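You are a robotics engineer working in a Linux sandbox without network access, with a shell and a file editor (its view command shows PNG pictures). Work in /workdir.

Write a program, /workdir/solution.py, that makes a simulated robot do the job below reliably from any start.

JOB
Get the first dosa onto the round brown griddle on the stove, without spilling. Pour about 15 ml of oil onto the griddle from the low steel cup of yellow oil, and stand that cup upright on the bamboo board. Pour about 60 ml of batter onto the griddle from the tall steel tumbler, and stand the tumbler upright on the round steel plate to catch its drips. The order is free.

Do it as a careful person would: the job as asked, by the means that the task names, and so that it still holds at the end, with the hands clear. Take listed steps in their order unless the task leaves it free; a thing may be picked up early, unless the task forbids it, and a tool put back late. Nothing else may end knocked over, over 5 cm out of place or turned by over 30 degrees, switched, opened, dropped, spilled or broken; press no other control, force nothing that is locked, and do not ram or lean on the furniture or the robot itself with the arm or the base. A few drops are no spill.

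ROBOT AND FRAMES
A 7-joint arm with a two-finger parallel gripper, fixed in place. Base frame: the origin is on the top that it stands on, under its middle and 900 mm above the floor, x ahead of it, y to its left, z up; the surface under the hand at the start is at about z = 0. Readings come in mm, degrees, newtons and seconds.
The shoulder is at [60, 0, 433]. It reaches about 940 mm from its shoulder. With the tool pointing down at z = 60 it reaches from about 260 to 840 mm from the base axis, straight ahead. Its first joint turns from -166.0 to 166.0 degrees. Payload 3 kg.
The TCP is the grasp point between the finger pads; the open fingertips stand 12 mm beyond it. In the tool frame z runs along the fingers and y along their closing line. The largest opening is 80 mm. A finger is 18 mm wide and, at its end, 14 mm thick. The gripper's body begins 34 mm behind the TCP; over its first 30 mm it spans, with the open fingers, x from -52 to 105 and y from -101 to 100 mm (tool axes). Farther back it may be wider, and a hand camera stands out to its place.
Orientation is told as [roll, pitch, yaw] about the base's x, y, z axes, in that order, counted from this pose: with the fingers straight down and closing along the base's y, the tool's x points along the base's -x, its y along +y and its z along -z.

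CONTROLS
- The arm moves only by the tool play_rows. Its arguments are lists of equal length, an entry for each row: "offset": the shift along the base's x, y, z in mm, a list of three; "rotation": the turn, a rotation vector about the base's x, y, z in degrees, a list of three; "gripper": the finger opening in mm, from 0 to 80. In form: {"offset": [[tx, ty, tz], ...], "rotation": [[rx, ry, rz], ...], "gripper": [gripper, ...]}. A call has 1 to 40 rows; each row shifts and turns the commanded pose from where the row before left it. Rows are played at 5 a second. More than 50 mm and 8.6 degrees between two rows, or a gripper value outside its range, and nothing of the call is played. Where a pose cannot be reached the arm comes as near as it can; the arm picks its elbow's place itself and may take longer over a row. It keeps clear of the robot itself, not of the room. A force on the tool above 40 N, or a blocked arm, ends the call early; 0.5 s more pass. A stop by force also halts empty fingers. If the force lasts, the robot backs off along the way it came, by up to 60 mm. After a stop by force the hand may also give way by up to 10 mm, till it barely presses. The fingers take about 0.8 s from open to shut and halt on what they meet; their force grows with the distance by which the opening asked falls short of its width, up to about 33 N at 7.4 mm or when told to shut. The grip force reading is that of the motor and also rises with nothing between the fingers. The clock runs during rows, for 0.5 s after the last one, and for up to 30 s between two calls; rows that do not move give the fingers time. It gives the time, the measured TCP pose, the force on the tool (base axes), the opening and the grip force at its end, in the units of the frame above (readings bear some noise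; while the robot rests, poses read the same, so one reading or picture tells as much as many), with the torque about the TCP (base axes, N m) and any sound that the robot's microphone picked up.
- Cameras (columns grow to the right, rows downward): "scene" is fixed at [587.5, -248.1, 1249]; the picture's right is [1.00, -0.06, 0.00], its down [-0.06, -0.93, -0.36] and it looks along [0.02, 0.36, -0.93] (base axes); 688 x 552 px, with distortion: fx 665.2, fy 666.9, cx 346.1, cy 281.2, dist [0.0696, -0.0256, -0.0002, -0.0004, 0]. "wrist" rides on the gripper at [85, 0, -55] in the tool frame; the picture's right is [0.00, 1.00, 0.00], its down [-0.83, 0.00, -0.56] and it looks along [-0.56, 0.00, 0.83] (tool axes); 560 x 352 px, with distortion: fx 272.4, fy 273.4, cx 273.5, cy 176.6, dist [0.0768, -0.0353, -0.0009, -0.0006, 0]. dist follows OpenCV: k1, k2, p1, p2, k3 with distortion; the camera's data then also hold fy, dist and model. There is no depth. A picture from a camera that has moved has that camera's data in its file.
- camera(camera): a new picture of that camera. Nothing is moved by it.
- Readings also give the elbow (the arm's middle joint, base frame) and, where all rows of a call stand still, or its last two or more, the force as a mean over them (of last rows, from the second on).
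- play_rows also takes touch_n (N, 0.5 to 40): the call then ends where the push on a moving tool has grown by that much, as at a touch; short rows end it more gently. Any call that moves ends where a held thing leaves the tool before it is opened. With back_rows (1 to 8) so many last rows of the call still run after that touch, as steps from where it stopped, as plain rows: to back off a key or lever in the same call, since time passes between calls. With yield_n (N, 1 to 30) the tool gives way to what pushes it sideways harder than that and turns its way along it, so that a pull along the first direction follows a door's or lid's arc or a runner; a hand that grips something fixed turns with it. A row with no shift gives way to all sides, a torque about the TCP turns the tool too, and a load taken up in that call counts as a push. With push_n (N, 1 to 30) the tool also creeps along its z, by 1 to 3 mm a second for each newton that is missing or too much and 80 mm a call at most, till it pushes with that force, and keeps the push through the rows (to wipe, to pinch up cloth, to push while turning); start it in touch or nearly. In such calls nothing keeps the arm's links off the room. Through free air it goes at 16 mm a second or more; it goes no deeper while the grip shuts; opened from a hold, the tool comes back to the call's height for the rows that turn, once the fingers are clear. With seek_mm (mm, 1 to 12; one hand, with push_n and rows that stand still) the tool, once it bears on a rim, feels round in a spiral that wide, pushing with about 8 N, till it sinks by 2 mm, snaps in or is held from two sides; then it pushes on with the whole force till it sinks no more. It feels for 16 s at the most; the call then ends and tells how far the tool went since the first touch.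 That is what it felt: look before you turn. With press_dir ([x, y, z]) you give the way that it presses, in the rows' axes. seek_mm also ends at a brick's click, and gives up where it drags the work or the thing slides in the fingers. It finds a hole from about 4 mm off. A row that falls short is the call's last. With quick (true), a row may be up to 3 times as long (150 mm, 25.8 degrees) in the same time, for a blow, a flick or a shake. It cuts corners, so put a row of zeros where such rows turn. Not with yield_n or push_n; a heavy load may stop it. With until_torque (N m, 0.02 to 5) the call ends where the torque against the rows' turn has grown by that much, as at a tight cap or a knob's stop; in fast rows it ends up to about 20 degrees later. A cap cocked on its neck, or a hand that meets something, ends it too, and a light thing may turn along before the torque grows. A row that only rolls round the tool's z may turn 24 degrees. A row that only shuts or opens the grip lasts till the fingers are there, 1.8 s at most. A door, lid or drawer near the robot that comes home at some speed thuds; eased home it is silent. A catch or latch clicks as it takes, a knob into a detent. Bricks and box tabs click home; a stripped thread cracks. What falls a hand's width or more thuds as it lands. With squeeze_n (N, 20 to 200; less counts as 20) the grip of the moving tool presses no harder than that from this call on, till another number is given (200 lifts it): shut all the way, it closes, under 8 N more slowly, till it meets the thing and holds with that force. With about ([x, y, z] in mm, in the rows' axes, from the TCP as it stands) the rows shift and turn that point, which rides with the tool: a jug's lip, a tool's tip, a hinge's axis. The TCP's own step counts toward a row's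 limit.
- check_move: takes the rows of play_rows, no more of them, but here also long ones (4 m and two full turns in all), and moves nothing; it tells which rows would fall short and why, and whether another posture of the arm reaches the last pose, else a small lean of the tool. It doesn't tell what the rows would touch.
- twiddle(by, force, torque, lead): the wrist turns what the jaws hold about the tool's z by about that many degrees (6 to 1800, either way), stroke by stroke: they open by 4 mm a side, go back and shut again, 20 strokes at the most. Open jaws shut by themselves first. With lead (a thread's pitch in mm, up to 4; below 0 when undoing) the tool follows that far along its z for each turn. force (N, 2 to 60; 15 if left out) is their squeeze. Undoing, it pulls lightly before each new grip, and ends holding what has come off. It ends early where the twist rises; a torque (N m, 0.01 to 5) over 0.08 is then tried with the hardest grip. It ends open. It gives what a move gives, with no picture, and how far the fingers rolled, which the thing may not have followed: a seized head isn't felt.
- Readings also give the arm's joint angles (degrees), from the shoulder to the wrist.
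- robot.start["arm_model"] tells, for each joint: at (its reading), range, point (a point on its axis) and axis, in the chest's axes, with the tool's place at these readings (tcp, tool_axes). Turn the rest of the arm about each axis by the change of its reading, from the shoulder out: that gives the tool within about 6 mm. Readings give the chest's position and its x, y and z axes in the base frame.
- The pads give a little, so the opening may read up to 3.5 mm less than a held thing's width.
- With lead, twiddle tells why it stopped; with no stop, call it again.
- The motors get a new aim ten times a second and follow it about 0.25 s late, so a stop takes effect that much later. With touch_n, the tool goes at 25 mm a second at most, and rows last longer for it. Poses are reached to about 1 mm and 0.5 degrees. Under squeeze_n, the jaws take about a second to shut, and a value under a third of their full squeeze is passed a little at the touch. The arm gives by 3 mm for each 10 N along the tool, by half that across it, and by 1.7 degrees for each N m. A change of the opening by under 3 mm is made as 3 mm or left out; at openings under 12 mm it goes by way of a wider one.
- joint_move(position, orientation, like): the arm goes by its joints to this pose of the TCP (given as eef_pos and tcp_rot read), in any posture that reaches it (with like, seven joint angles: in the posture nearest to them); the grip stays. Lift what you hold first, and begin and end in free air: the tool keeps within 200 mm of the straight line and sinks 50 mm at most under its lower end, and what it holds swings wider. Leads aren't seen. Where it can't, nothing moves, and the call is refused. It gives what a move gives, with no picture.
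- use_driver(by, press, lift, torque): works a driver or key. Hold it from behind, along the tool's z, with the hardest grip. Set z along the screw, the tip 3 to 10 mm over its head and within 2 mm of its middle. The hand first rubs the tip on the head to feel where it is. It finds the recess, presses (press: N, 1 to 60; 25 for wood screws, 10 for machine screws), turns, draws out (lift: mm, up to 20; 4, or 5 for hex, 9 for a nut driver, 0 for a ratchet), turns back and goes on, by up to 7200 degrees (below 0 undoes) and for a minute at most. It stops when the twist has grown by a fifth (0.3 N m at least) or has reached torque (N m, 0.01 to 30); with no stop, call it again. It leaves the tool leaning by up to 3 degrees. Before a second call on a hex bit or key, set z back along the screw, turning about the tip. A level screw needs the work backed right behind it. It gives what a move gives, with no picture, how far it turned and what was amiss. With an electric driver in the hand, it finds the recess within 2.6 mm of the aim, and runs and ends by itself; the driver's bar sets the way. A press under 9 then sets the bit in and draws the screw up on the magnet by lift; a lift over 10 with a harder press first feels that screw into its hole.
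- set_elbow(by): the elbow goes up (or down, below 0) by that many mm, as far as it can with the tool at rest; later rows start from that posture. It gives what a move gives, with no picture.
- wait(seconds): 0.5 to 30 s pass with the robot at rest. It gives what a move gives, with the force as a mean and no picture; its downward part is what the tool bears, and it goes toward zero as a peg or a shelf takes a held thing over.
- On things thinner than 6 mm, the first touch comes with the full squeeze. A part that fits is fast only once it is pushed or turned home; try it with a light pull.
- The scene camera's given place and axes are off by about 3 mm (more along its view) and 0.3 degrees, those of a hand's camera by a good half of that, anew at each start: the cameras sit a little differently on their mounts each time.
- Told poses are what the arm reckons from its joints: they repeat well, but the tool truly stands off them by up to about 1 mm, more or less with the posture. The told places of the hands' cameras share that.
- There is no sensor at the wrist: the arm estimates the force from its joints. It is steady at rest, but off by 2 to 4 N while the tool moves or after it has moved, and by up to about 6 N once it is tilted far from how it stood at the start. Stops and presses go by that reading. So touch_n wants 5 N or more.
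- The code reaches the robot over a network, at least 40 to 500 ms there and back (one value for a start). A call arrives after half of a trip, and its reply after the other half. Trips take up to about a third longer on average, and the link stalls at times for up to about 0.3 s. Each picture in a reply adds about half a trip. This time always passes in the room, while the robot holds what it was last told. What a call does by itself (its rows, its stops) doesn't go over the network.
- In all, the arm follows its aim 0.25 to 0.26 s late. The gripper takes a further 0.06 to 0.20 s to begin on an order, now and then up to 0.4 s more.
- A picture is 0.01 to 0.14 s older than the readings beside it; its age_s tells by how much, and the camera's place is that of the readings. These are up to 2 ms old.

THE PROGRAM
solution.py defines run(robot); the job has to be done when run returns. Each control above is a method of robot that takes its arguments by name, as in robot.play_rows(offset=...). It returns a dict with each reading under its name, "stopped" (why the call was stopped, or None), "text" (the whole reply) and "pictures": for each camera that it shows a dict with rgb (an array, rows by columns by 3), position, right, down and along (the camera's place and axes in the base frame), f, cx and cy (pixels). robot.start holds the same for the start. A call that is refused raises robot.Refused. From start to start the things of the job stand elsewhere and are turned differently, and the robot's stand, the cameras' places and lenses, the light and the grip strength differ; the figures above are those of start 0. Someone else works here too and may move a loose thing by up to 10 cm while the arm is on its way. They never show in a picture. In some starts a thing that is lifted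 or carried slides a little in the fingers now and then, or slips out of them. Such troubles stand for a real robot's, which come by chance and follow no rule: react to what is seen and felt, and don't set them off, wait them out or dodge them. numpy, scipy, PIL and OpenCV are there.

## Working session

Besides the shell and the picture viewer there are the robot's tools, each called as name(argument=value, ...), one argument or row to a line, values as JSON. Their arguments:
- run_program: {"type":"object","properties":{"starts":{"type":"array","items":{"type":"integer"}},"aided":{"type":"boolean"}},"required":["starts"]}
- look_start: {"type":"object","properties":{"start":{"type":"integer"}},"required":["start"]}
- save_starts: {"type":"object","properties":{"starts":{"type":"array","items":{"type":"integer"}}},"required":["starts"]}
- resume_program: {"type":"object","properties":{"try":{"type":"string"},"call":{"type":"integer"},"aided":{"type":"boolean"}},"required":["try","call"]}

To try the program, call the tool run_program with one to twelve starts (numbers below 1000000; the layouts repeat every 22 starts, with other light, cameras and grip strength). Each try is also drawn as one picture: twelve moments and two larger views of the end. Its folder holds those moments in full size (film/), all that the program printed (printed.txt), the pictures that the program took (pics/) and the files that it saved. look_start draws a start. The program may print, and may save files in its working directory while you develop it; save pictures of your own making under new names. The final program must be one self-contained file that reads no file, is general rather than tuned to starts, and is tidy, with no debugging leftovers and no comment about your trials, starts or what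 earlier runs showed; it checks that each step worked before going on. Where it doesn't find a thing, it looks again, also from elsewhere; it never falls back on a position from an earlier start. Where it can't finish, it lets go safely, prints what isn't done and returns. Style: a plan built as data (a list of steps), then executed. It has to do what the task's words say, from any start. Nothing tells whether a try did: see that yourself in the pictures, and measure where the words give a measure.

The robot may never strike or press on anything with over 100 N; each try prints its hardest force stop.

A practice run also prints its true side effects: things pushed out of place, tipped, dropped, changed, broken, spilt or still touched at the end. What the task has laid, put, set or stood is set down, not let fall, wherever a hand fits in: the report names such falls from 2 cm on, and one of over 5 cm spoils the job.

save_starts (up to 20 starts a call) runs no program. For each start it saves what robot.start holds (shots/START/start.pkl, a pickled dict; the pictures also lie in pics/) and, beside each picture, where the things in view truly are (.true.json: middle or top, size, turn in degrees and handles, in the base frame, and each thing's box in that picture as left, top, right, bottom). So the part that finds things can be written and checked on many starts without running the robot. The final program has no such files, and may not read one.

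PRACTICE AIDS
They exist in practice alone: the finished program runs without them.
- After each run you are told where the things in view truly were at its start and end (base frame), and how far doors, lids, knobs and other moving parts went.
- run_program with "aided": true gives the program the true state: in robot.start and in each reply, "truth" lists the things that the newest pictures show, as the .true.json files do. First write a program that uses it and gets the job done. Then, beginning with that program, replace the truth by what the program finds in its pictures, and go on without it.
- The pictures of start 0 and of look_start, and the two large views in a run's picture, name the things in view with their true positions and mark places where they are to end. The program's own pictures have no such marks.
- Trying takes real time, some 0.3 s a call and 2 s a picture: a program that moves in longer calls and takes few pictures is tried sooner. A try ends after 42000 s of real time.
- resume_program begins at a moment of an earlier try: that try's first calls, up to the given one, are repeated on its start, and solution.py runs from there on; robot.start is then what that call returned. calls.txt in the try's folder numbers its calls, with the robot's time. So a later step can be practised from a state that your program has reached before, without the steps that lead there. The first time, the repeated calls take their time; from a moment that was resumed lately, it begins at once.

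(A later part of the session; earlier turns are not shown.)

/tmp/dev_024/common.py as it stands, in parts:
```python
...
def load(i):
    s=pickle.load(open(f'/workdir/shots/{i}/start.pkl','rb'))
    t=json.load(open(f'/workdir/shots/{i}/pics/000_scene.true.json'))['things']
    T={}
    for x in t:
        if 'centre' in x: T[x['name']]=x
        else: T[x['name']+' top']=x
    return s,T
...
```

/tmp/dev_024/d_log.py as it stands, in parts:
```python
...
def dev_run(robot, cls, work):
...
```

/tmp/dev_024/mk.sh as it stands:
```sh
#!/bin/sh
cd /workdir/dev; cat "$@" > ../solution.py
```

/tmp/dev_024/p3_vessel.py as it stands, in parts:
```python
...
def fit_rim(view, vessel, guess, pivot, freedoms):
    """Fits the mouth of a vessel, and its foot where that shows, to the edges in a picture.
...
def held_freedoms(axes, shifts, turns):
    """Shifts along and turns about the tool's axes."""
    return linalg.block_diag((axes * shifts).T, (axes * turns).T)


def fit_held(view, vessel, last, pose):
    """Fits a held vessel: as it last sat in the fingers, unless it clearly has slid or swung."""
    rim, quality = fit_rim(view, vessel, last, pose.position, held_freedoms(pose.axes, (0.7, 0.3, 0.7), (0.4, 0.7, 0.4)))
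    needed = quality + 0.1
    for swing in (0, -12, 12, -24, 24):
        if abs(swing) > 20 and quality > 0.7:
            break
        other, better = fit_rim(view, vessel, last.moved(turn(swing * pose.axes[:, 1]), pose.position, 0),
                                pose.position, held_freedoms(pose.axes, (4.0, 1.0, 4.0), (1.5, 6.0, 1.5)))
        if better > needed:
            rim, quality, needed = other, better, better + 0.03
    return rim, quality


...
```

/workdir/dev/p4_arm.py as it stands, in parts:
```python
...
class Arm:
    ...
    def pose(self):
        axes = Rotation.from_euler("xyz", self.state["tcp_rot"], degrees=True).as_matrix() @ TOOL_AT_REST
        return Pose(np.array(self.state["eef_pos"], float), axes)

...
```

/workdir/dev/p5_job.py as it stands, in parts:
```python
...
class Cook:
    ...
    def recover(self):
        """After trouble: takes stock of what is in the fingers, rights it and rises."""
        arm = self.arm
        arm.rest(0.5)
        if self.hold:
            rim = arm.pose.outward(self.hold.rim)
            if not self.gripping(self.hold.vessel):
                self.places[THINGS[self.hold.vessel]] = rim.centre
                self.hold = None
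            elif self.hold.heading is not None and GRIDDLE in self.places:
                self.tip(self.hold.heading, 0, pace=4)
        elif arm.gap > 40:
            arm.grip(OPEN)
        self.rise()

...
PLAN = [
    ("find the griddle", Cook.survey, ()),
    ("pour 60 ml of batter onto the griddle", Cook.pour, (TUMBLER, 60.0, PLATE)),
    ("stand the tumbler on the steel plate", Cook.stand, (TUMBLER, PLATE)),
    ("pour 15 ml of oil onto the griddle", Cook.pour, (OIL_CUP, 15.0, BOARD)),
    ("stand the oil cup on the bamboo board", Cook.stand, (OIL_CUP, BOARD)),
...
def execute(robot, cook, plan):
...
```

run_program(
  starts=[103,104,17,1046,1064,1013],
  aided=true,
)

```text
start 103: the program ran to its end; ended at 109 s after 62 calls; force stops 0; side effects: none; picture: runs/030_start103/film.png
truly, at the start (base frame, mm): oil cup middle [798.0, 2.0, 22.0], turned -129.0 degrees; tawa griddle middle [874.0, 277.0, 154.0], turned -38.0 degrees; bamboo board top [290.0, 280.0, 18.0], turned 0.0 degrees; steel tumbler middle [640.0, 19.0, 49.0], turned -153.0 degrees; steel plate top [400.0, -34.0, 4.0], turned 8.0 degrees; steel ladle middle [571.0, 268.0, 16.0], turned 88.0 degrees
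truly, at the end (base frame, mm): oil cup middle [373.0, 292.0, 40.0], turned -94.0 degrees; tawa griddle middle [874.0, 277.0, 154.0], turned -38.0 degrees; bamboo board top [290.0, 280.0, 18.0], turned 0.0 degrees; steel tumbler middle [401.0, -35.0, 53.0], turned 131.0 degrees; steel plate top [400.0, -34.0, 4.0], turned 8.0 degrees; bamboo board middle [290.0, 280.0, 9.0], turned 0.0 degrees; steel ladle middle [571.0, 268.0, 16.0], turned 88.0 degrees; red check tea towel middle [359.0, 545.0, 3.0], its own corners [[461.0, 469.0, 1.0], [462.0, 475.0, 3.0], [454.0, 473.0, 4.0], [452.0, 471.0, 7.0]], 26% lying open; salt tin lid middle [130.0, 535.0, 56.0], turned 0.0 degrees; money plant middle [578.0, 539.0, 113.0], turned 0.0 degrees; teaspoon middle [205.0, 540.0, 7.0], turned 85.0 degrees; salt tin middle [130.0, 535.0, 25.0], turned 0.0 degrees; glass saucer middle [585.0, 542.0, 8.0], turned 0.0 degrees
truly, parts that move: dial turns from 0 (shut) to 355 (open) degrees: 0 at the start, 0 to 0 on the way, 0 at the end; left stove knob turns from 0 (shut) to 165 (open) degrees: 0 at the start, 0 to 0 on the way, 0 at the end; right stove knob turns from 0 (shut) to 165 (open) degrees: 0 at the start, 0 to 0 on the way, 0 at the end
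Done.
0 [('steel tumbler', array([135., 239.,  96.]))]

start 104: the program ran to its end; ended at 131 s after 62 calls; force stops 0; side effects: none; picture: runs/030_start104/film.png
truly, at the start (base frame, mm): oil cup middle [801.0, 2.0, 22.0], turned -22.0 degrees; tawa griddle middle [874.0, 277.0, 154.0], turned -38.0 degrees; bamboo board top [290.0, 280.0, 18.0], turned 0.0 degrees; steel tumbler middle [605.0, 47.0, 49.0], turned -125.0 degrees; steel plate top [313.0, -48.0, 4.0], turned -95.0 degrees
truly, at the end (base frame, mm): oil cup middle [379.0, 288.0, 40.0], turned 14.0 degrees; tawa griddle middle [874.0, 277.0, 154.0], turned -38.0 degrees; bamboo board top [290.0, 280.0, 18.0], turned 0.0 degrees; steel tumbler middle [314.0, -47.0, 53.0], turned 140.0 degrees; steel plate top [313.0, -48.0, 4.0], turned -95.0 degrees; bamboo board middle [290.0, 280.0, 9.0], turned 0.0 degrees; steel ladle middle [571.0, 268.0, 16.0], turned 88.0 degrees; red check tea towel middle [359.0, 545.0, 3.0], its own corners [[461.0, 469.0, 1.0], [462.0, 475.0, 3.0], [454.0, 473.0, 4.0], [452.0, 471.0, 7.0]], 26% lying open; salt tin lid middle [130.0, 535.0, 56.0], turned 0.0 degrees; money plant middle [578.0, 539.0, 113.0], turned 0.0 degrees; teaspoon middle [205.0, 540.0, 7.0], turned 85.0 degrees; salt tin middle [130.0, 535.0, 25.0], turned 0.0 degrees; glass saucer middle [585.0, 542.0, 8.0], turned 0.0 degrees
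truly, parts that move: dial turns from 0 (shut) to 355 (open) degrees: 0 at the start, 0 to 0 on the way, 0 at the end; left stove knob turns from 0 (shut) to 165 (open) degrees: 0 at the start, 0 to 0 on the way, 0 at the end; right stove knob turns from 0 (shut) to 165 (open) degrees: 0 at the start, 0 to 0 on the way, 0 at the end
Done.
0 [('steel tumbler', array([135., 239.,  96.]))]

start 17: the program ran to its end; ended at 124 s after 66 calls; force stops 0; side effects: none; picture: runs/030_start17/film.png
truly, at the start (base frame, mm): oil cup middle [647.0, -561.0, 22.0], turned 175.0 degrees; tawa griddle middle [814.0, -422.0, 154.0], turned -83.0 degrees; bamboo board top [403.0, -7.0, 18.0], turned -45.0 degrees; steel tumbler middle [342.0, -371.0, 49.0], turned -7.0 degrees; steel plate top [161.0, -224.0, 4.0], turned 49.0 degrees
truly, at the end (base frame, mm): oil cup middle [451.0, -33.0, 40.0], turned -105.0 degrees; tawa griddle middle [814.0, -422.0, 154.0], turned -83.0 degrees; bamboo board top [403.0, -7.0, 18.0], turned -45.0 degrees; steel tumbler middle [161.0, -226.0, 53.0], turned -113.0 degrees; steel plate top [161.0, -224.0, 4.0], turned 49.0 degrees; bamboo board middle [403.0, -7.0, 9.0], turned -45.0 degrees; steel ladle middle [593.0, -214.0, 16.0], turned 43.0 degrees; red check tea towel middle [639.0, 131.0, 3.0], its own corners [[657.0, 5.0, 1.0], [662.0, 10.0, 3.0], [656.0, 14.0, 4.0], [653.0, 13.0, 7.0]], 26% lying open; money plant middle [790.0, -27.0, 113.0], turned -45.0 degrees; salt tin lid middle [470.0, 287.0, 56.0], turned -45.0 degrees; steel plate middle [161.0, -224.0, 11.0], turned 49.0 degrees; teaspoon middle [527.0, 237.0, 7.0], turned 40.0 degrees; salt tin middle [470.0, 287.0, 25.0], turned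 -45.0 degrees; glass saucer middle [797.0, -30.0, 8.0], turned -45.0 degrees
truly, parts that move: blender drive turns from 0 (shut) to 180 (open) degrees: -0 at the start, -0 to -0 on the way, -0 at the end; dial turns from 0 (shut) to 355 (open) degrees: 0 at the start, 0 to 0 on the way, 0 at the end; blender speed dial turns from 0 (shut) to 120 (open) degrees: 0 at the start, 0 to 0 on the way, 0 at the end; left stove knob turns from 0 (shut) to 165 (open) degrees: 0 at the start, 0 to 0 on the way, 0 at the end; top right drawer unit drawer slides from 0 (shut) to 475 (open) mm: 0 at the start, 0 to 0 on the way, 0 at the end; right stove knob turns from 0 (shut) to 165 (open) degrees: 0 at the start, 0 to 0 on the way, 0 at the end
Done.
3 [('steel tumbler', array([233., 351.,  96.]))]

start 1046: the program ran to its end; ended at 129 s after 62 calls; force stops 0; side effects: none; picture: runs/030_start1046/film.png
truly, at the start (base frame, mm): oil cup middle [818.0, 75.0, 22.0], turned -29.0 degrees; tawa griddle middle [874.0, 277.0, 154.0], turned -38.0 degrees; bamboo board top [290.0, 280.0, 18.0], turned 0.0 degrees; steel tumbler middle [673.0, 98.0, 49.0], turned -92.0 degrees; steel plate top [380.0, -10.0, 4.0], turned 0.0 degrees
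truly, at the end (base frame, mm): oil cup middle [374.0, 285.0, 40.0], turned 41.0 degrees; tawa griddle middle [874.0, 277.0, 154.0], turned -38.0 degrees; bamboo board top [290.0, 280.0, 18.0], turned 0.0 degrees; steel tumbler middle [380.0, -11.0, 53.0], turned -41.0 degrees; steel plate top [380.0, -10.0, 4.0], turned 0.0 degrees; bamboo board middle [290.0, 280.0, 9.0], turned 0.0 degrees; steel ladle middle [571.0, 268.0, 16.0], turned 88.0 degrees; steel plate middle [380.0, -10.0, 11.0], turned 0.0 degrees; red check tea towel middle [359.0, 545.0, 3.0], its own corners [[461.0, 469.0, 1.0], [462.0, 475.0, 3.0], [454.0, 473.0, 4.0], [452.0, 471.0, 7.0]], 26% lying open; money plant middle [578.0, 539.0, 113.0], turned 0.0 degrees; glass saucer middle [585.0, 542.0, 8.0], turned 0.0 degrees; salt tin lid middle [130.0, 535.0, 56.0], turned 0.0 degrees; pan support middle [800.0, 335.0, 109.0], turned 0.0 degrees
truly, parts that move: dial turns from 0 (shut) to 355 (open) degrees: 0 at the start, 0 to 0 on the way, 0 at the end; left stove knob turns from 0 (shut) to 165 (open) degrees: 0 at the start, 0 to 0 on the way, 0 at the end; right stove knob turns from 0 (shut) to 165 (open) degrees: 0 at the start, 0 to 0 on the way, 0 at the end
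Done.
0 [('steel tumbler', array([135., 239.,  96.]))]

start 1064: the program ran to its end; ended at 127 s after 62 calls; force stops 0; side effects: none; picture: runs/030_start1064/film.png
truly, at the start (base frame, mm): oil cup middle [890.0, -13.0, 22.0], turned -59.0 degrees; tawa griddle middle [874.0, 277.0, 154.0], turned -38.0 degrees; bamboo board top [290.0, 280.0, 18.0], turned 0.0 degrees; steel tumbler middle [744.0, 56.0, 49.0], turned -115.0 degrees; steel plate top [380.0, -10.0, 4.0], turned 0.0 degrees
truly, at the end (base frame, mm): oil cup middle [382.0, 293.0, 40.0], turned -84.0 degrees; tawa griddle middle [874.0, 277.0, 154.0], turned -38.0 degrees; bamboo board top [290.0, 280.0, 18.0], turned 0.0 degrees; steel tumbler middle [382.0, -10.0, 53.0], turned -75.0 degrees; bamboo board middle [290.0, 280.0, 9.0], turned 0.0 degrees; steel ladle middle [571.0, 268.0, 16.0], turned 88.0 degrees; red check tea towel middle [359.0, 545.0, 3.0], its own corners [[461.0, 469.0, 1.0], [462.0, 475.0, 3.0], [454.0, 473.0, 4.0], [452.0, 471.0, 7.0]], 26% lying open; salt tin lid middle [130.0, 535.0, 56.0], turned 0.0 degrees; money plant middle [578.0, 539.0, 113.0], turned 0.0 degrees; teaspoon middle [205.0, 540.0, 7.0], turned 85.0 degrees; salt tin middle [130.0, 535.0, 25.0], turned 0.0 degrees; glass saucer middle [585.0, 542.0, 8.0], turned 0.0 degrees; steel plate middle [380.0, -10.0, 11.0], turned 0.0 degrees
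truly, parts that move: dial turns from 0 (shut) to 355 (open) degrees: 0 at the start, 0 to 0 on the way, 0 at the end; left stove knob turns from 0 (shut) to 165 (open) degrees: 0 at the start, 0 to 0 on the way, 0 at the end; right stove knob turns from 0 (shut) to 165 (open) degrees: 0 at the start, 0 to 0 on the way, 0 at the end
Done.
0 [('steel tumbler', array([135., 239.,  96.]))]

start 1013: the program ran to its end; ended at 137 s after 62 calls; force stops 0; side effects: none; picture: runs/030_start1013/film.png
truly, at the start (base frame, mm): oil cup middle [852.0, -69.0, 22.0], turned -39.0 degrees; tawa griddle middle [874.0, 277.0, 154.0], turned -38.0 degrees; bamboo board top [290.0, 280.0, 18.0], turned 0.0 degrees; steel tumbler middle [584.0, -33.0, 49.0], turned -47.0 degrees; steel plate top [380.0, -10.0, 4.0], turned 0.0 degrees
truly, at the end (base frame, mm): oil cup middle [372.0, 290.0, 40.0], turned -64.0 degrees; tawa griddle middle [874.0, 277.0, 154.0], turned -38.0 degrees; bamboo board top [290.0, 280.0, 18.0], turned 0.0 degrees; steel tumbler middle [382.0, -11.0, 53.0], turned -126.0 degrees; steel plate top [380.0, -10.0, 4.0], turned 0.0 degrees; bamboo board middle [290.0, 280.0, 9.0], turned 0.0 degrees; steel ladle middle [571.0, 268.0, 16.0], turned 88.0 degrees; red check tea towel middle [359.0, 545.0, 3.0], its own corners [[461.0, 469.0, 1.0], [462.0, 475.0, 3.0], [454.0, 473.0, 4.0], [452.0, 471.0, 7.0]], 26% lying open; salt tin lid middle [130.0, 535.0, 56.0], turned 0.0 degrees; money plant middle [578.0, 539.0, 113.0], turned 0.0 degrees; teaspoon middle [205.0, 540.0, 7.0], turned 85.0 degrees; salt tin middle [130.0, 535.0, 25.0], turned 0.0 degrees; glass saucer middle [585.0, 542.0, 8.0], turned 0.0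 degrees; steel plate middle [380.0, -10.0, 11.0], turned 0.0 degrees
truly, parts that move: dial turns from 0 (shut) to 355 (open) degrees: 0 at the start, 0 to 0 on the way, 0 at the end; left stove knob turns from 0 (shut) to 165 (open) degrees: 0 at the start, 0 to 0 on the way, 0 at the end; right stove knob turns from 0 (shut) to 165 (open) degrees: 0 at the start, 0 to 0 on the way, 0 at the end
Done.
0 [('steel tumbler', array([135., 239.,  96.]))]
```

```bash
cd /workdir/dev; cat > d9.py <<'E'
def work(c):
    print(c.arm.pose.position, c.arm.joints)
    c.recover()
    print(c.arm.pose.position, c.arm.joints)
    execute(c.spy, c, [PLAN[0], PLAN[2]])
def run(robot):
    if 'arm_model' not in robot.start:
        s = pickle.load(open('/workdir/shots/1005/start.pkl', 'rb'))
        for k in ('arm_model', 'chest axes', 'chest position'): robot.start.setdefault(k, s[k])
    dev_run(robot, Cook, work)
E
./mk.sh p1_head.py p2_view.py p3_vessel.py p4_arm.py p5_job.py d_log.py d9.py; cd ..; python -c "import solution"; python dev/sm.py '030*' | cut -c1-200 | grep -v '^ *$' | head -40
```

```text
030_start1013: 
  GRIP 67.0 q 1.22 : <67.0 8,-14 a24.4> 1 1L46.8 1L46.6 0L46.8 0L46.4 dn0.85 stood [-1. 0.57 -1.52] 0.77
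  GRIP 74.2 q 0.91 : <74.2 5,-13 a15.8> 1L17.8 1L18.2 1L17.8 0L17.8 0L17.8 dn0.41 stood [ 0.65 -0.73 0.11] 0.85
  >> Done.
  >> 0 [('steel tumbler', array([135., 239.,  96.]))]
030_start103: 
  GRIP 66.2 q 1.13 : <66.2 8,-14 a23.9> 1L46.6 1L46.8 1L46.8 0L46.8 0L46.8 dn-0.63 stood [-0.15 0.23 -1.85] 0.78
  GRIP 74.0 q 0.92 : <74.0 5,-13 a15.3> 1L14.6 0L14.6 1L14.6 0L14.4 0L14.6 dn1.04 stood [ 0.47 -0.22 0.73] 0.89
  >> Done.
  >> 0 [('steel tumbler', array([135., 239.,  96.]))]
030_start104: 
  GRIP 66.9 q 1.04 : <66.9 8,-14 a24.1> 1L45.0 1L45.2 1L45.0 <66.9 9,-14 a24.1> 0L44.8 0L44.8 dn0.97 stood [-0.49 -0.2 -0.33] 0.83
  GRIP 73.7 q 0.83 : <73.7 5,-13 a14.9> 0L18.8 0L18.5 0L18.6 1L18.4 0L18.4 dn0.67 stood [ 0.53 -1.12 0.16] 0.89
  >> Done.
  >> 0 [('steel tumbler', array([135., 239.,  96.]))]
030_start1046: 
  GRIP 66.0 q 1.28 : <66.0 8,-14 a23.8> 1L47.8 1L47.8 1L47.8 0L47.2 0L47.4 dn0.08 stood [-0.96 0.28 -1.17] 0.79
  GRIP 73.9 q 0.72 : <73.9 7,-12 a23.7> 0L17.0 0L17.0 0L17.0 0L17.0 0L16.6 dn-0.61 stood [ 0.4 -0.17 -0.67] 0.93
  >> Done.
  >> 0 [('steel tumbler', array([135., 239.,  96.]))]
030_start1064: 
  GRIP 67.0 q 1.16 : <67.0 8,-14 a23.7> 1L48.2 1L48.4 1L48.2 0L47.6 0L47.8 dn0.84 stood [-0.26 0.12 -0.99] 0.71
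  GRIP 73.9 q 0.69 : <73.9 7,-12 a22.3> 1L17.4 1L17.6 1L17.6 0L17.8 0L18.0 dn1.17 stood [-0.69 0.12 0.24] 0.89
  >> Done.
  >> 0 [('steel tumbler', array([135., 239.,  96.]))]
030_start17: 
  GRIP 67.2 q 1.06 : <67.2 8,-14 a24.0> 1L36.2 1L36.4 1L36.2 0L36.2 0L36.4 dn-0.67 stood [-0.52 0.96 -2.7 ] 0.78
  GRIP 73.6 q 0.84 : <73.6 7,-12 a23.7> 0L19.0 0L18.6 0L19.2 0L19.2 0L19.0 dn-1.01 stood [-0.52 -0.84 -1.05] 0.93
  >> Done.
  >> 3 [('steel tumbler', array([233., 351.,  96.]))]
```

resume_program(
  try="024_start103",
  call=8,
  aided=true,
)

```text
start 103: the program ran to its end; ended at 70 s after 31 calls; force stops 0; side effects: none; picture: runs/031_start103/film.png
truly, at the start (base frame, mm): oil cup middle [798.0, 2.0, 22.0], turned -129.0 degrees; tawa griddle middle [874.0, 277.0, 154.0], turned -38.0 degrees; bamboo board top [290.0, 280.0, 18.0], turned 0.0 degrees; steel tumbler middle [640.0, 19.0, 49.0], turned -153.0 degrees; steel plate top [400.0, -34.0, 4.0], turned 8.0 degrees; steel ladle middle [571.0, 268.0, 16.0], turned 88.0 degrees
truly, at the end (base frame, mm): oil cup middle [798.0, 2.0, 22.0], turned -129.0 degrees; tawa griddle middle [874.0, 277.0, 154.0], turned -38.0 degrees; bamboo board top [290.0, 280.0, 18.0], turned 0.0 degrees; steel tumbler middle [401.0, -34.0, 53.0], turned -158.0 degrees; steel plate top [400.0, -34.0, 4.0], turned 8.0 degrees; steel plate middle [400.0, -34.0, 11.0], turned 8.0 degrees; bamboo board middle [290.0, 280.0, 9.0], turned 0.0 degrees; steel ladle middle [571.0, 268.0, 16.0], turned 88.0 degrees
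truly, parts that move: dial turns from 0 (shut) to 355 (open) degrees: 0 at the start, 0 to 0 on the way, 0 at the end; left stove knob turns from 0 (shut) to 165 (open) degrees: 0 at the start, 0 to 0 on the way, 0 at the end; right stove knob turns from 0 (shut) to 165 (open) degrees: 0 at the start, 0 to 0 on the way, 0 at the end
[110.9 195.8 176.5] [ 15.4 -27.3  84.3 173.7  37.5  42.3 -42.2]
[136.1 239.1 285.6] [ 24.9 -44.2  60.9 164.7  27.6  67.7 -47. ]
Done.
```

```bash
cd /workdir/dev; python - <<'E'
import re,glob,numpy as np
n=0
for f in sorted(glob.glob('/workdir/runs/0*/notes.txt')):
    r=f.split('/')[3]
    if r[:3] in ('020','030','031'): continue
    first={}; n+=1
    for l in open(f):
        m=re.match(r'\[\d+ p(\d+) t(\d+)\] spot (.*?) (\S+) \[(.*?)\]',l)
        if m and float(m[4])>.5 and 'board' not in m[3]:
            p=np.array(list(map(float,m[5].split())))
            if m[3] in first and 25<np.linalg.norm(p-first[m[3]])<130: print(r,m[3],first[m[3]],p,'t',m[2])
            first[m[3]]=p
print(n)
E
cat > fin.sh <<'E'
#!/bin/sh
cd /workdir/dev; cat p1_head.py p2_view.py p3_vessel.py p4_arm.py p5_job.py | grep -v '# dev$' > /tmp/final.py
python - <<'P'
import re
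s=open('/tmp/final.py').read()
s=re.sub(r'\n+(# -{20,} )',r'\n\n\n\1',s).rstrip()+'\n'
open('/workdir/solution.py','w').write(s)
P
E
chmod +x fin.sh; ./fin.sh; cd ..; awk 'length>118{print FILENAME": "FNR": "length}' solution.py; wc -l solution.py; grep -n -i "note\|dev\b\|truth\|open(\|pickle\|start [0-9]" solution.py; python -m pyflakes solution.py; python -m pycodestyle --max-line-length=120 solution.py 2>&1 | head; python -c "import solution"
```

```text
77
solution.py: 347: 121
solution.py: 628: 120
solution.py: 652: 120
1146 solution.py
python3.13: No module named pycodestyle
python3.13: No module named pyflakes
```

```bash
cd /workdir/dev; python - <<'E'
def sub(f,*pairs):
    s=open(f).read()
    for a,b in pairs:
        assert s.count(a)==1,(f,a,s.count(a))
        s=s.replace(a,b)
    open(f,'w').write(s)
sub('p3_vessel.py',
('''    rim, quality = fit_rim(view, vessel, last, pose.position, held_freedoms(pose.axes, (0.7, 0.3, 0.7), (0.4, 0.7, 0.4)))
''','''    rim, quality = fit_rim(view, vessel, last, pose.position,
                           held_freedoms(pose.axes, (0.7, 0.3, 0.7), (0.4, 0.7, 0.4)))
'''))
E
./fin.sh; cd ..; sed -n '628,632p;650,655p' solution.py; sed -n '715,1147p' solution.py | head -150
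```

```text
            count = int(np.linalg.norm(goal.position - poses[-1].position) // stride) + 1
            poses += [Pose(point, goal.axes) for point in np.linspace(poses[-1].position, goal.position, count + 1)[1:]]
            poses.append(goal)
        return self.play(poses[1:], touch_n=force)

        chain = [np.zeros(3), *points[:4], forearm, points[5], pose.place(-245 * UP), pose.place(-120 * UP)]
        ball = np.concatenate([80 * np.eye(3), -80 * np.eye(3), box(*[(-48, 48)] * 3)])
        return ([pose.place(part) for part in fingers(self.gap)],
                [pose.place(HAND), *(np.concatenate([near + ball, far + ball]) for near, far in zip(chain, chain[1:]))])

    def choose(self, routes, obstacles, load=(), wrist=None):

def grip_pose(vessel, centre, heading, dip):
    """The pose that has the pads on both sides of the vessel, just under its flared rim."""
    ahead, right = bearing(heading), bearing(heading - 90)
    axes = turn(right * (90 - dip)) @ np.stack([ahead, right, -UP], 1)
    return Pose(centre - vessel.depth * UP - 4 * np.cos(np.radians(dip)) * ahead, axes)


@dataclass
class Hold:
    """A vessel in the fingers."""
    vessel: Vessel
    rim: Rim                # in the tool frame, as last seen
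    taken: Rim              # the same, when it was taken
    origin: np.ndarray      # where its foot stood
    heading: float = None   # the way in which it is being tipped

    @property
    def slid(self):
        return (np.linalg.norm(self.rim.centre - self.taken.centre) > 8
                or self.rim.axis @ self.taken.axis < np.cos(np.radians(10)))

    def _axes(self, heading, tilt):
        """The tool's axes for that tilt toward the heading, and the lip in the tool frame."""
        left = unit(np.cross(self.rim.axis, [1.0, 0.0, 0.0]))
        own = np.stack([np.cross(left, self.rim.axis), left, self.rim.axis])
        return (turn(heading * UP) @ turn([0.0, tilt, 0.0]) @ own,
                self.rim.centre + own[0] * self.vessel.radius)

    def standing(self, foot, heading):
        axes, _ = self._axes(heading, 0.0)
        return Pose(foot + self.vessel.height * UP - axes @ self.rim.centre, axes)

    def pouring(self, griddle, heading, tilt):
        """The lip over the griddle, as low as the vessel and the hand allow.

        To save reach, the lip stays a little short of the middle and the hand swivels toward the base as it tips.
        """
        heading += 0.35 * tilt * np.sin(np.radians(heading - azimuth(griddle)))
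        axes, lip = self._axes(heading, tilt)
        lowest = ((np.concatenate([HAND, self.vessel.outline(self.rim)]) - lip) @ axes[2]).min()
        point = griddle - 30 * bearing(azimuth(griddle)) - 12 * bearing(heading)
        return Pose(at_height(point, GRIDDLE.top + 14 + max(-lowest, 16)) - axes @ lip, axes)


@dataclass
class Content:
    """What is known of the liquid in a vessel."""
    vessel: Vessel
    full: float = 0.0       # ml before it was first tipped
    tilt: float = 0.0       # the most that it has been tipped
    readings: list = field(default_factory=list)    # ml, as read since it was last tipped

    @property
    def poured(self):
        if not self.tilt:
            return 0.0
        expected = self.vessel.kept(self.tilt)
        surplus = np.median(self.readings) - expected if self.readings else 0.0
        return self.full - self.vessel.cling - expected - float(np.clip(self.vessel.trust * surplus, -6, 6))

    def tilt_to_pour(self, ml):
        """The tilt at which that much more runs out."""
        if not self.tilt:
            self.full = float(np.median(self.readings))
            return self.vessel.tilt_keeping(self.full - self.vessel.cling - ml)
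        return self.vessel.tilt_keeping(self.vessel.kept(self.tilt) - ml)


class Cook:
    """The steps of the job.  Each goes on from whatever state the last one has left."""

    def __init__(self, robot):
        self.arm = Arm(robot)
        self.places = {}        # where each thing was last seen
        self.decoys = []        # (thing, place): it seemed to be there, but a look from near did not show it
        self.stove = []
        self.hold = None
        self.contents = {vessel: Content(vessel) for vessel in THINGS}

    # -- looking

    def obstacles(self):
        column = Block(400 * UP, 130.0)
        return [column, *self.stove,
                *(Block(at_height(place, thing.top), thing.radius) for thing, place in self.places.items())]

    def floors(self, place):
        """The heights at which a vessel may stand there, the likeliest first."""
        on = {thing: thing in self.places and apart(self.places[thing], place) < thing.radius - 30
              for thing in (PLATE, BOARD)}
        return (PLATE.floor,) if on[PLATE] else (BOARD.floor, 0.0) if on[BOARD] else (0.0, BOARD.floor)

    def view(self, camera):
        """A new picture, with the robot and its load masked."""
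        view, (near, far) = self.arm.look(camera), self.arm.parts()
        load = [self.hold.vessel.outline(self.arm.pose.outward(self.hold.rim))] if self.hold else []
        for part in near + load + (far if camera == "scene" else []):
            view.hide(part)
        return view

    def spot(self, thing, view, near=None):
        """Where the picture shows the thing, within reach and, if given, near that point; or None."""
        centre, half = (np.array([450.0, 0.0]), 750) if near is None else (near, 180 + thing.radius)
        top = TopView(view, view.granite(), at_height(centre, thing.level), half, 3 if near is None else 2)
        x, y = top.points[..., 0], top.points[..., 1]
        score, needed = thing.score(top), thing.needed
        for decoy in (place for other, place in self.decoys if other is thing):
            score = score - 0.15 * (np.hypot(x - decoy[0], y - decoy[1]) < 50)
        allowed = (np.hypot(x, y) > 245) & (np.hypot(x, y) < 1020) & (x > 0) & (np.abs(y) < 2.2 * x + 100)
        if near is not None:
            away = np.hypot(x - near[0], y - near[1])
            score, needed, allowed = score - away / 2000, 0.75 * needed, allowed & (away < 150)
        if self.stove and thing is not GRIDDLE:
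            allowed &= self.stove[0].beside(top.points) > 0
        best = np.unravel_index(np.argmax(np.where(allowed, score, -1)), score.shape)
        return top.points[best].copy() if allowed[best] and score[best] >= needed else None

    def lookouts(self):
        """Pictures from where the arm is, then from a row of places over the counter."""
        yield self.view("scene")
        yield self.view("wrist")
        for angle in (25, -10, -45, 55):
            self.rise()
            here = self.arm.pose
            swing = angle - azimuth(here.position)
            self.arm.travel(Pose(at_height(600 * bearing(angle), 420), turn(swing * UP) @ here.axes), swing)
            yield self.view("scene")
            yield self.view("wrist")

    def find(self, thing):
        """Looks round until the thing is seen.  Returns the picture that shows it."""
        for view in self.lookouts():
            point = self.spot(thing, view)
            if point is not None:
                self.places[thing] = point
                return view
        raise Trouble(f"the {thing.name} was not found")

    def gripping(self, vessel):
        return abs(self.arm.gap - vessel.width) < 9

    def watch(self):
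        """Sees how the vessel sits in the fingers now and, if it is upright, how much is in it."""
        hold, vessel = self.hold, self.hold.vessel
        if not self.gripping(vessel):
            raise Trouble(f"the {vessel.name} has left the fingers")
        view, pose = self.arm.look("wrist"), self.arm.pose
        rim, quality = fit_held(view, vessel, pose.outward(hold.rim), pose)
        if quality < 0.5:
```

```bash
cd /workdir/dev; python - <<'E'
s=open('p5_job.py').read()
a='''        elif arm.gap > 40:
'''
assert s.count(a)==1
open('p5_job.py','w').write(s.replace(a,'''        if not self.hold and arm.gap > 40:
'''))
E
./fin.sh; cd ..; python -c "import solution"; grep -n -A16 "def recover" solution.py; tail -42 solution.py; cp solution.py dev/final_v1.py
```

```text
998:    def recover(self):
999-        """After trouble: takes stock of what is in the fingers, rights it and rises."""
1000-        arm = self.arm
1001-        arm.rest(0.5)
1002-        if self.hold:
1003-            rim = arm.pose.outward(self.hold.rim)
1004-            if not self.gripping(self.hold.vessel):
1005-                self.places[THINGS[self.hold.vessel]] = rim.centre
1006-                self.hold = None
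1007-            elif self.hold.heading is not None and GRIDDLE in self.places:
1008-                self.tip(self.hold.heading, 0, pace=4)
1009-        if not self.hold and arm.gap > 40:
1010-            arm.grip(OPEN)
1011-        self.rise()
1012-
1013-    def let_go(self):
1014-        """Stands what is still held where it was taken from."""
            seen = self.spot(thing, view, place)
            if seen is not None and apart(seen, rim.centre) < thing.slack:
                return
        raise Trouble(f"the {vessel.name} is not seen well on the {thing.name}")


# ---------------------------------------------------------------- the plan

PLAN = [
    ("find the griddle", Cook.survey, ()),
    ("pour 60 ml of batter onto the griddle", Cook.pour, (TUMBLER, 60.0, PLATE)),
    ("stand the tumbler on the steel plate", Cook.stand, (TUMBLER, PLATE)),
    ("pour 15 ml of oil onto the griddle", Cook.pour, (OIL_CUP, 15.0, BOARD)),
    ("stand the oil cup on the bamboo board", Cook.stand, (OIL_CUP, BOARD)),
]
ATTEMPTS = 5


def succeeds(robot, action, *arguments):
    try:
        action(*arguments)
    except (Trouble, robot.Refused) as trouble:
        print(f"Trouble: {trouble}")
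        return False
    return True


def execute(robot, cook, plan):
    for number, (_, step, arguments) in enumerate(plan):
        for _ in range(ATTEMPTS):
            if succeeds(robot, step, cook, *arguments):
                break
            succeeds(robot, cook.recover)
        else:
            succeeds(robot, cook.let_go)
            print("Not done:", "; ".join(words for words, _, _ in plan[number:]))
            return
    print("Done.")


def run(robot):
    execute(robot, Cook(robot), PLAN)
```

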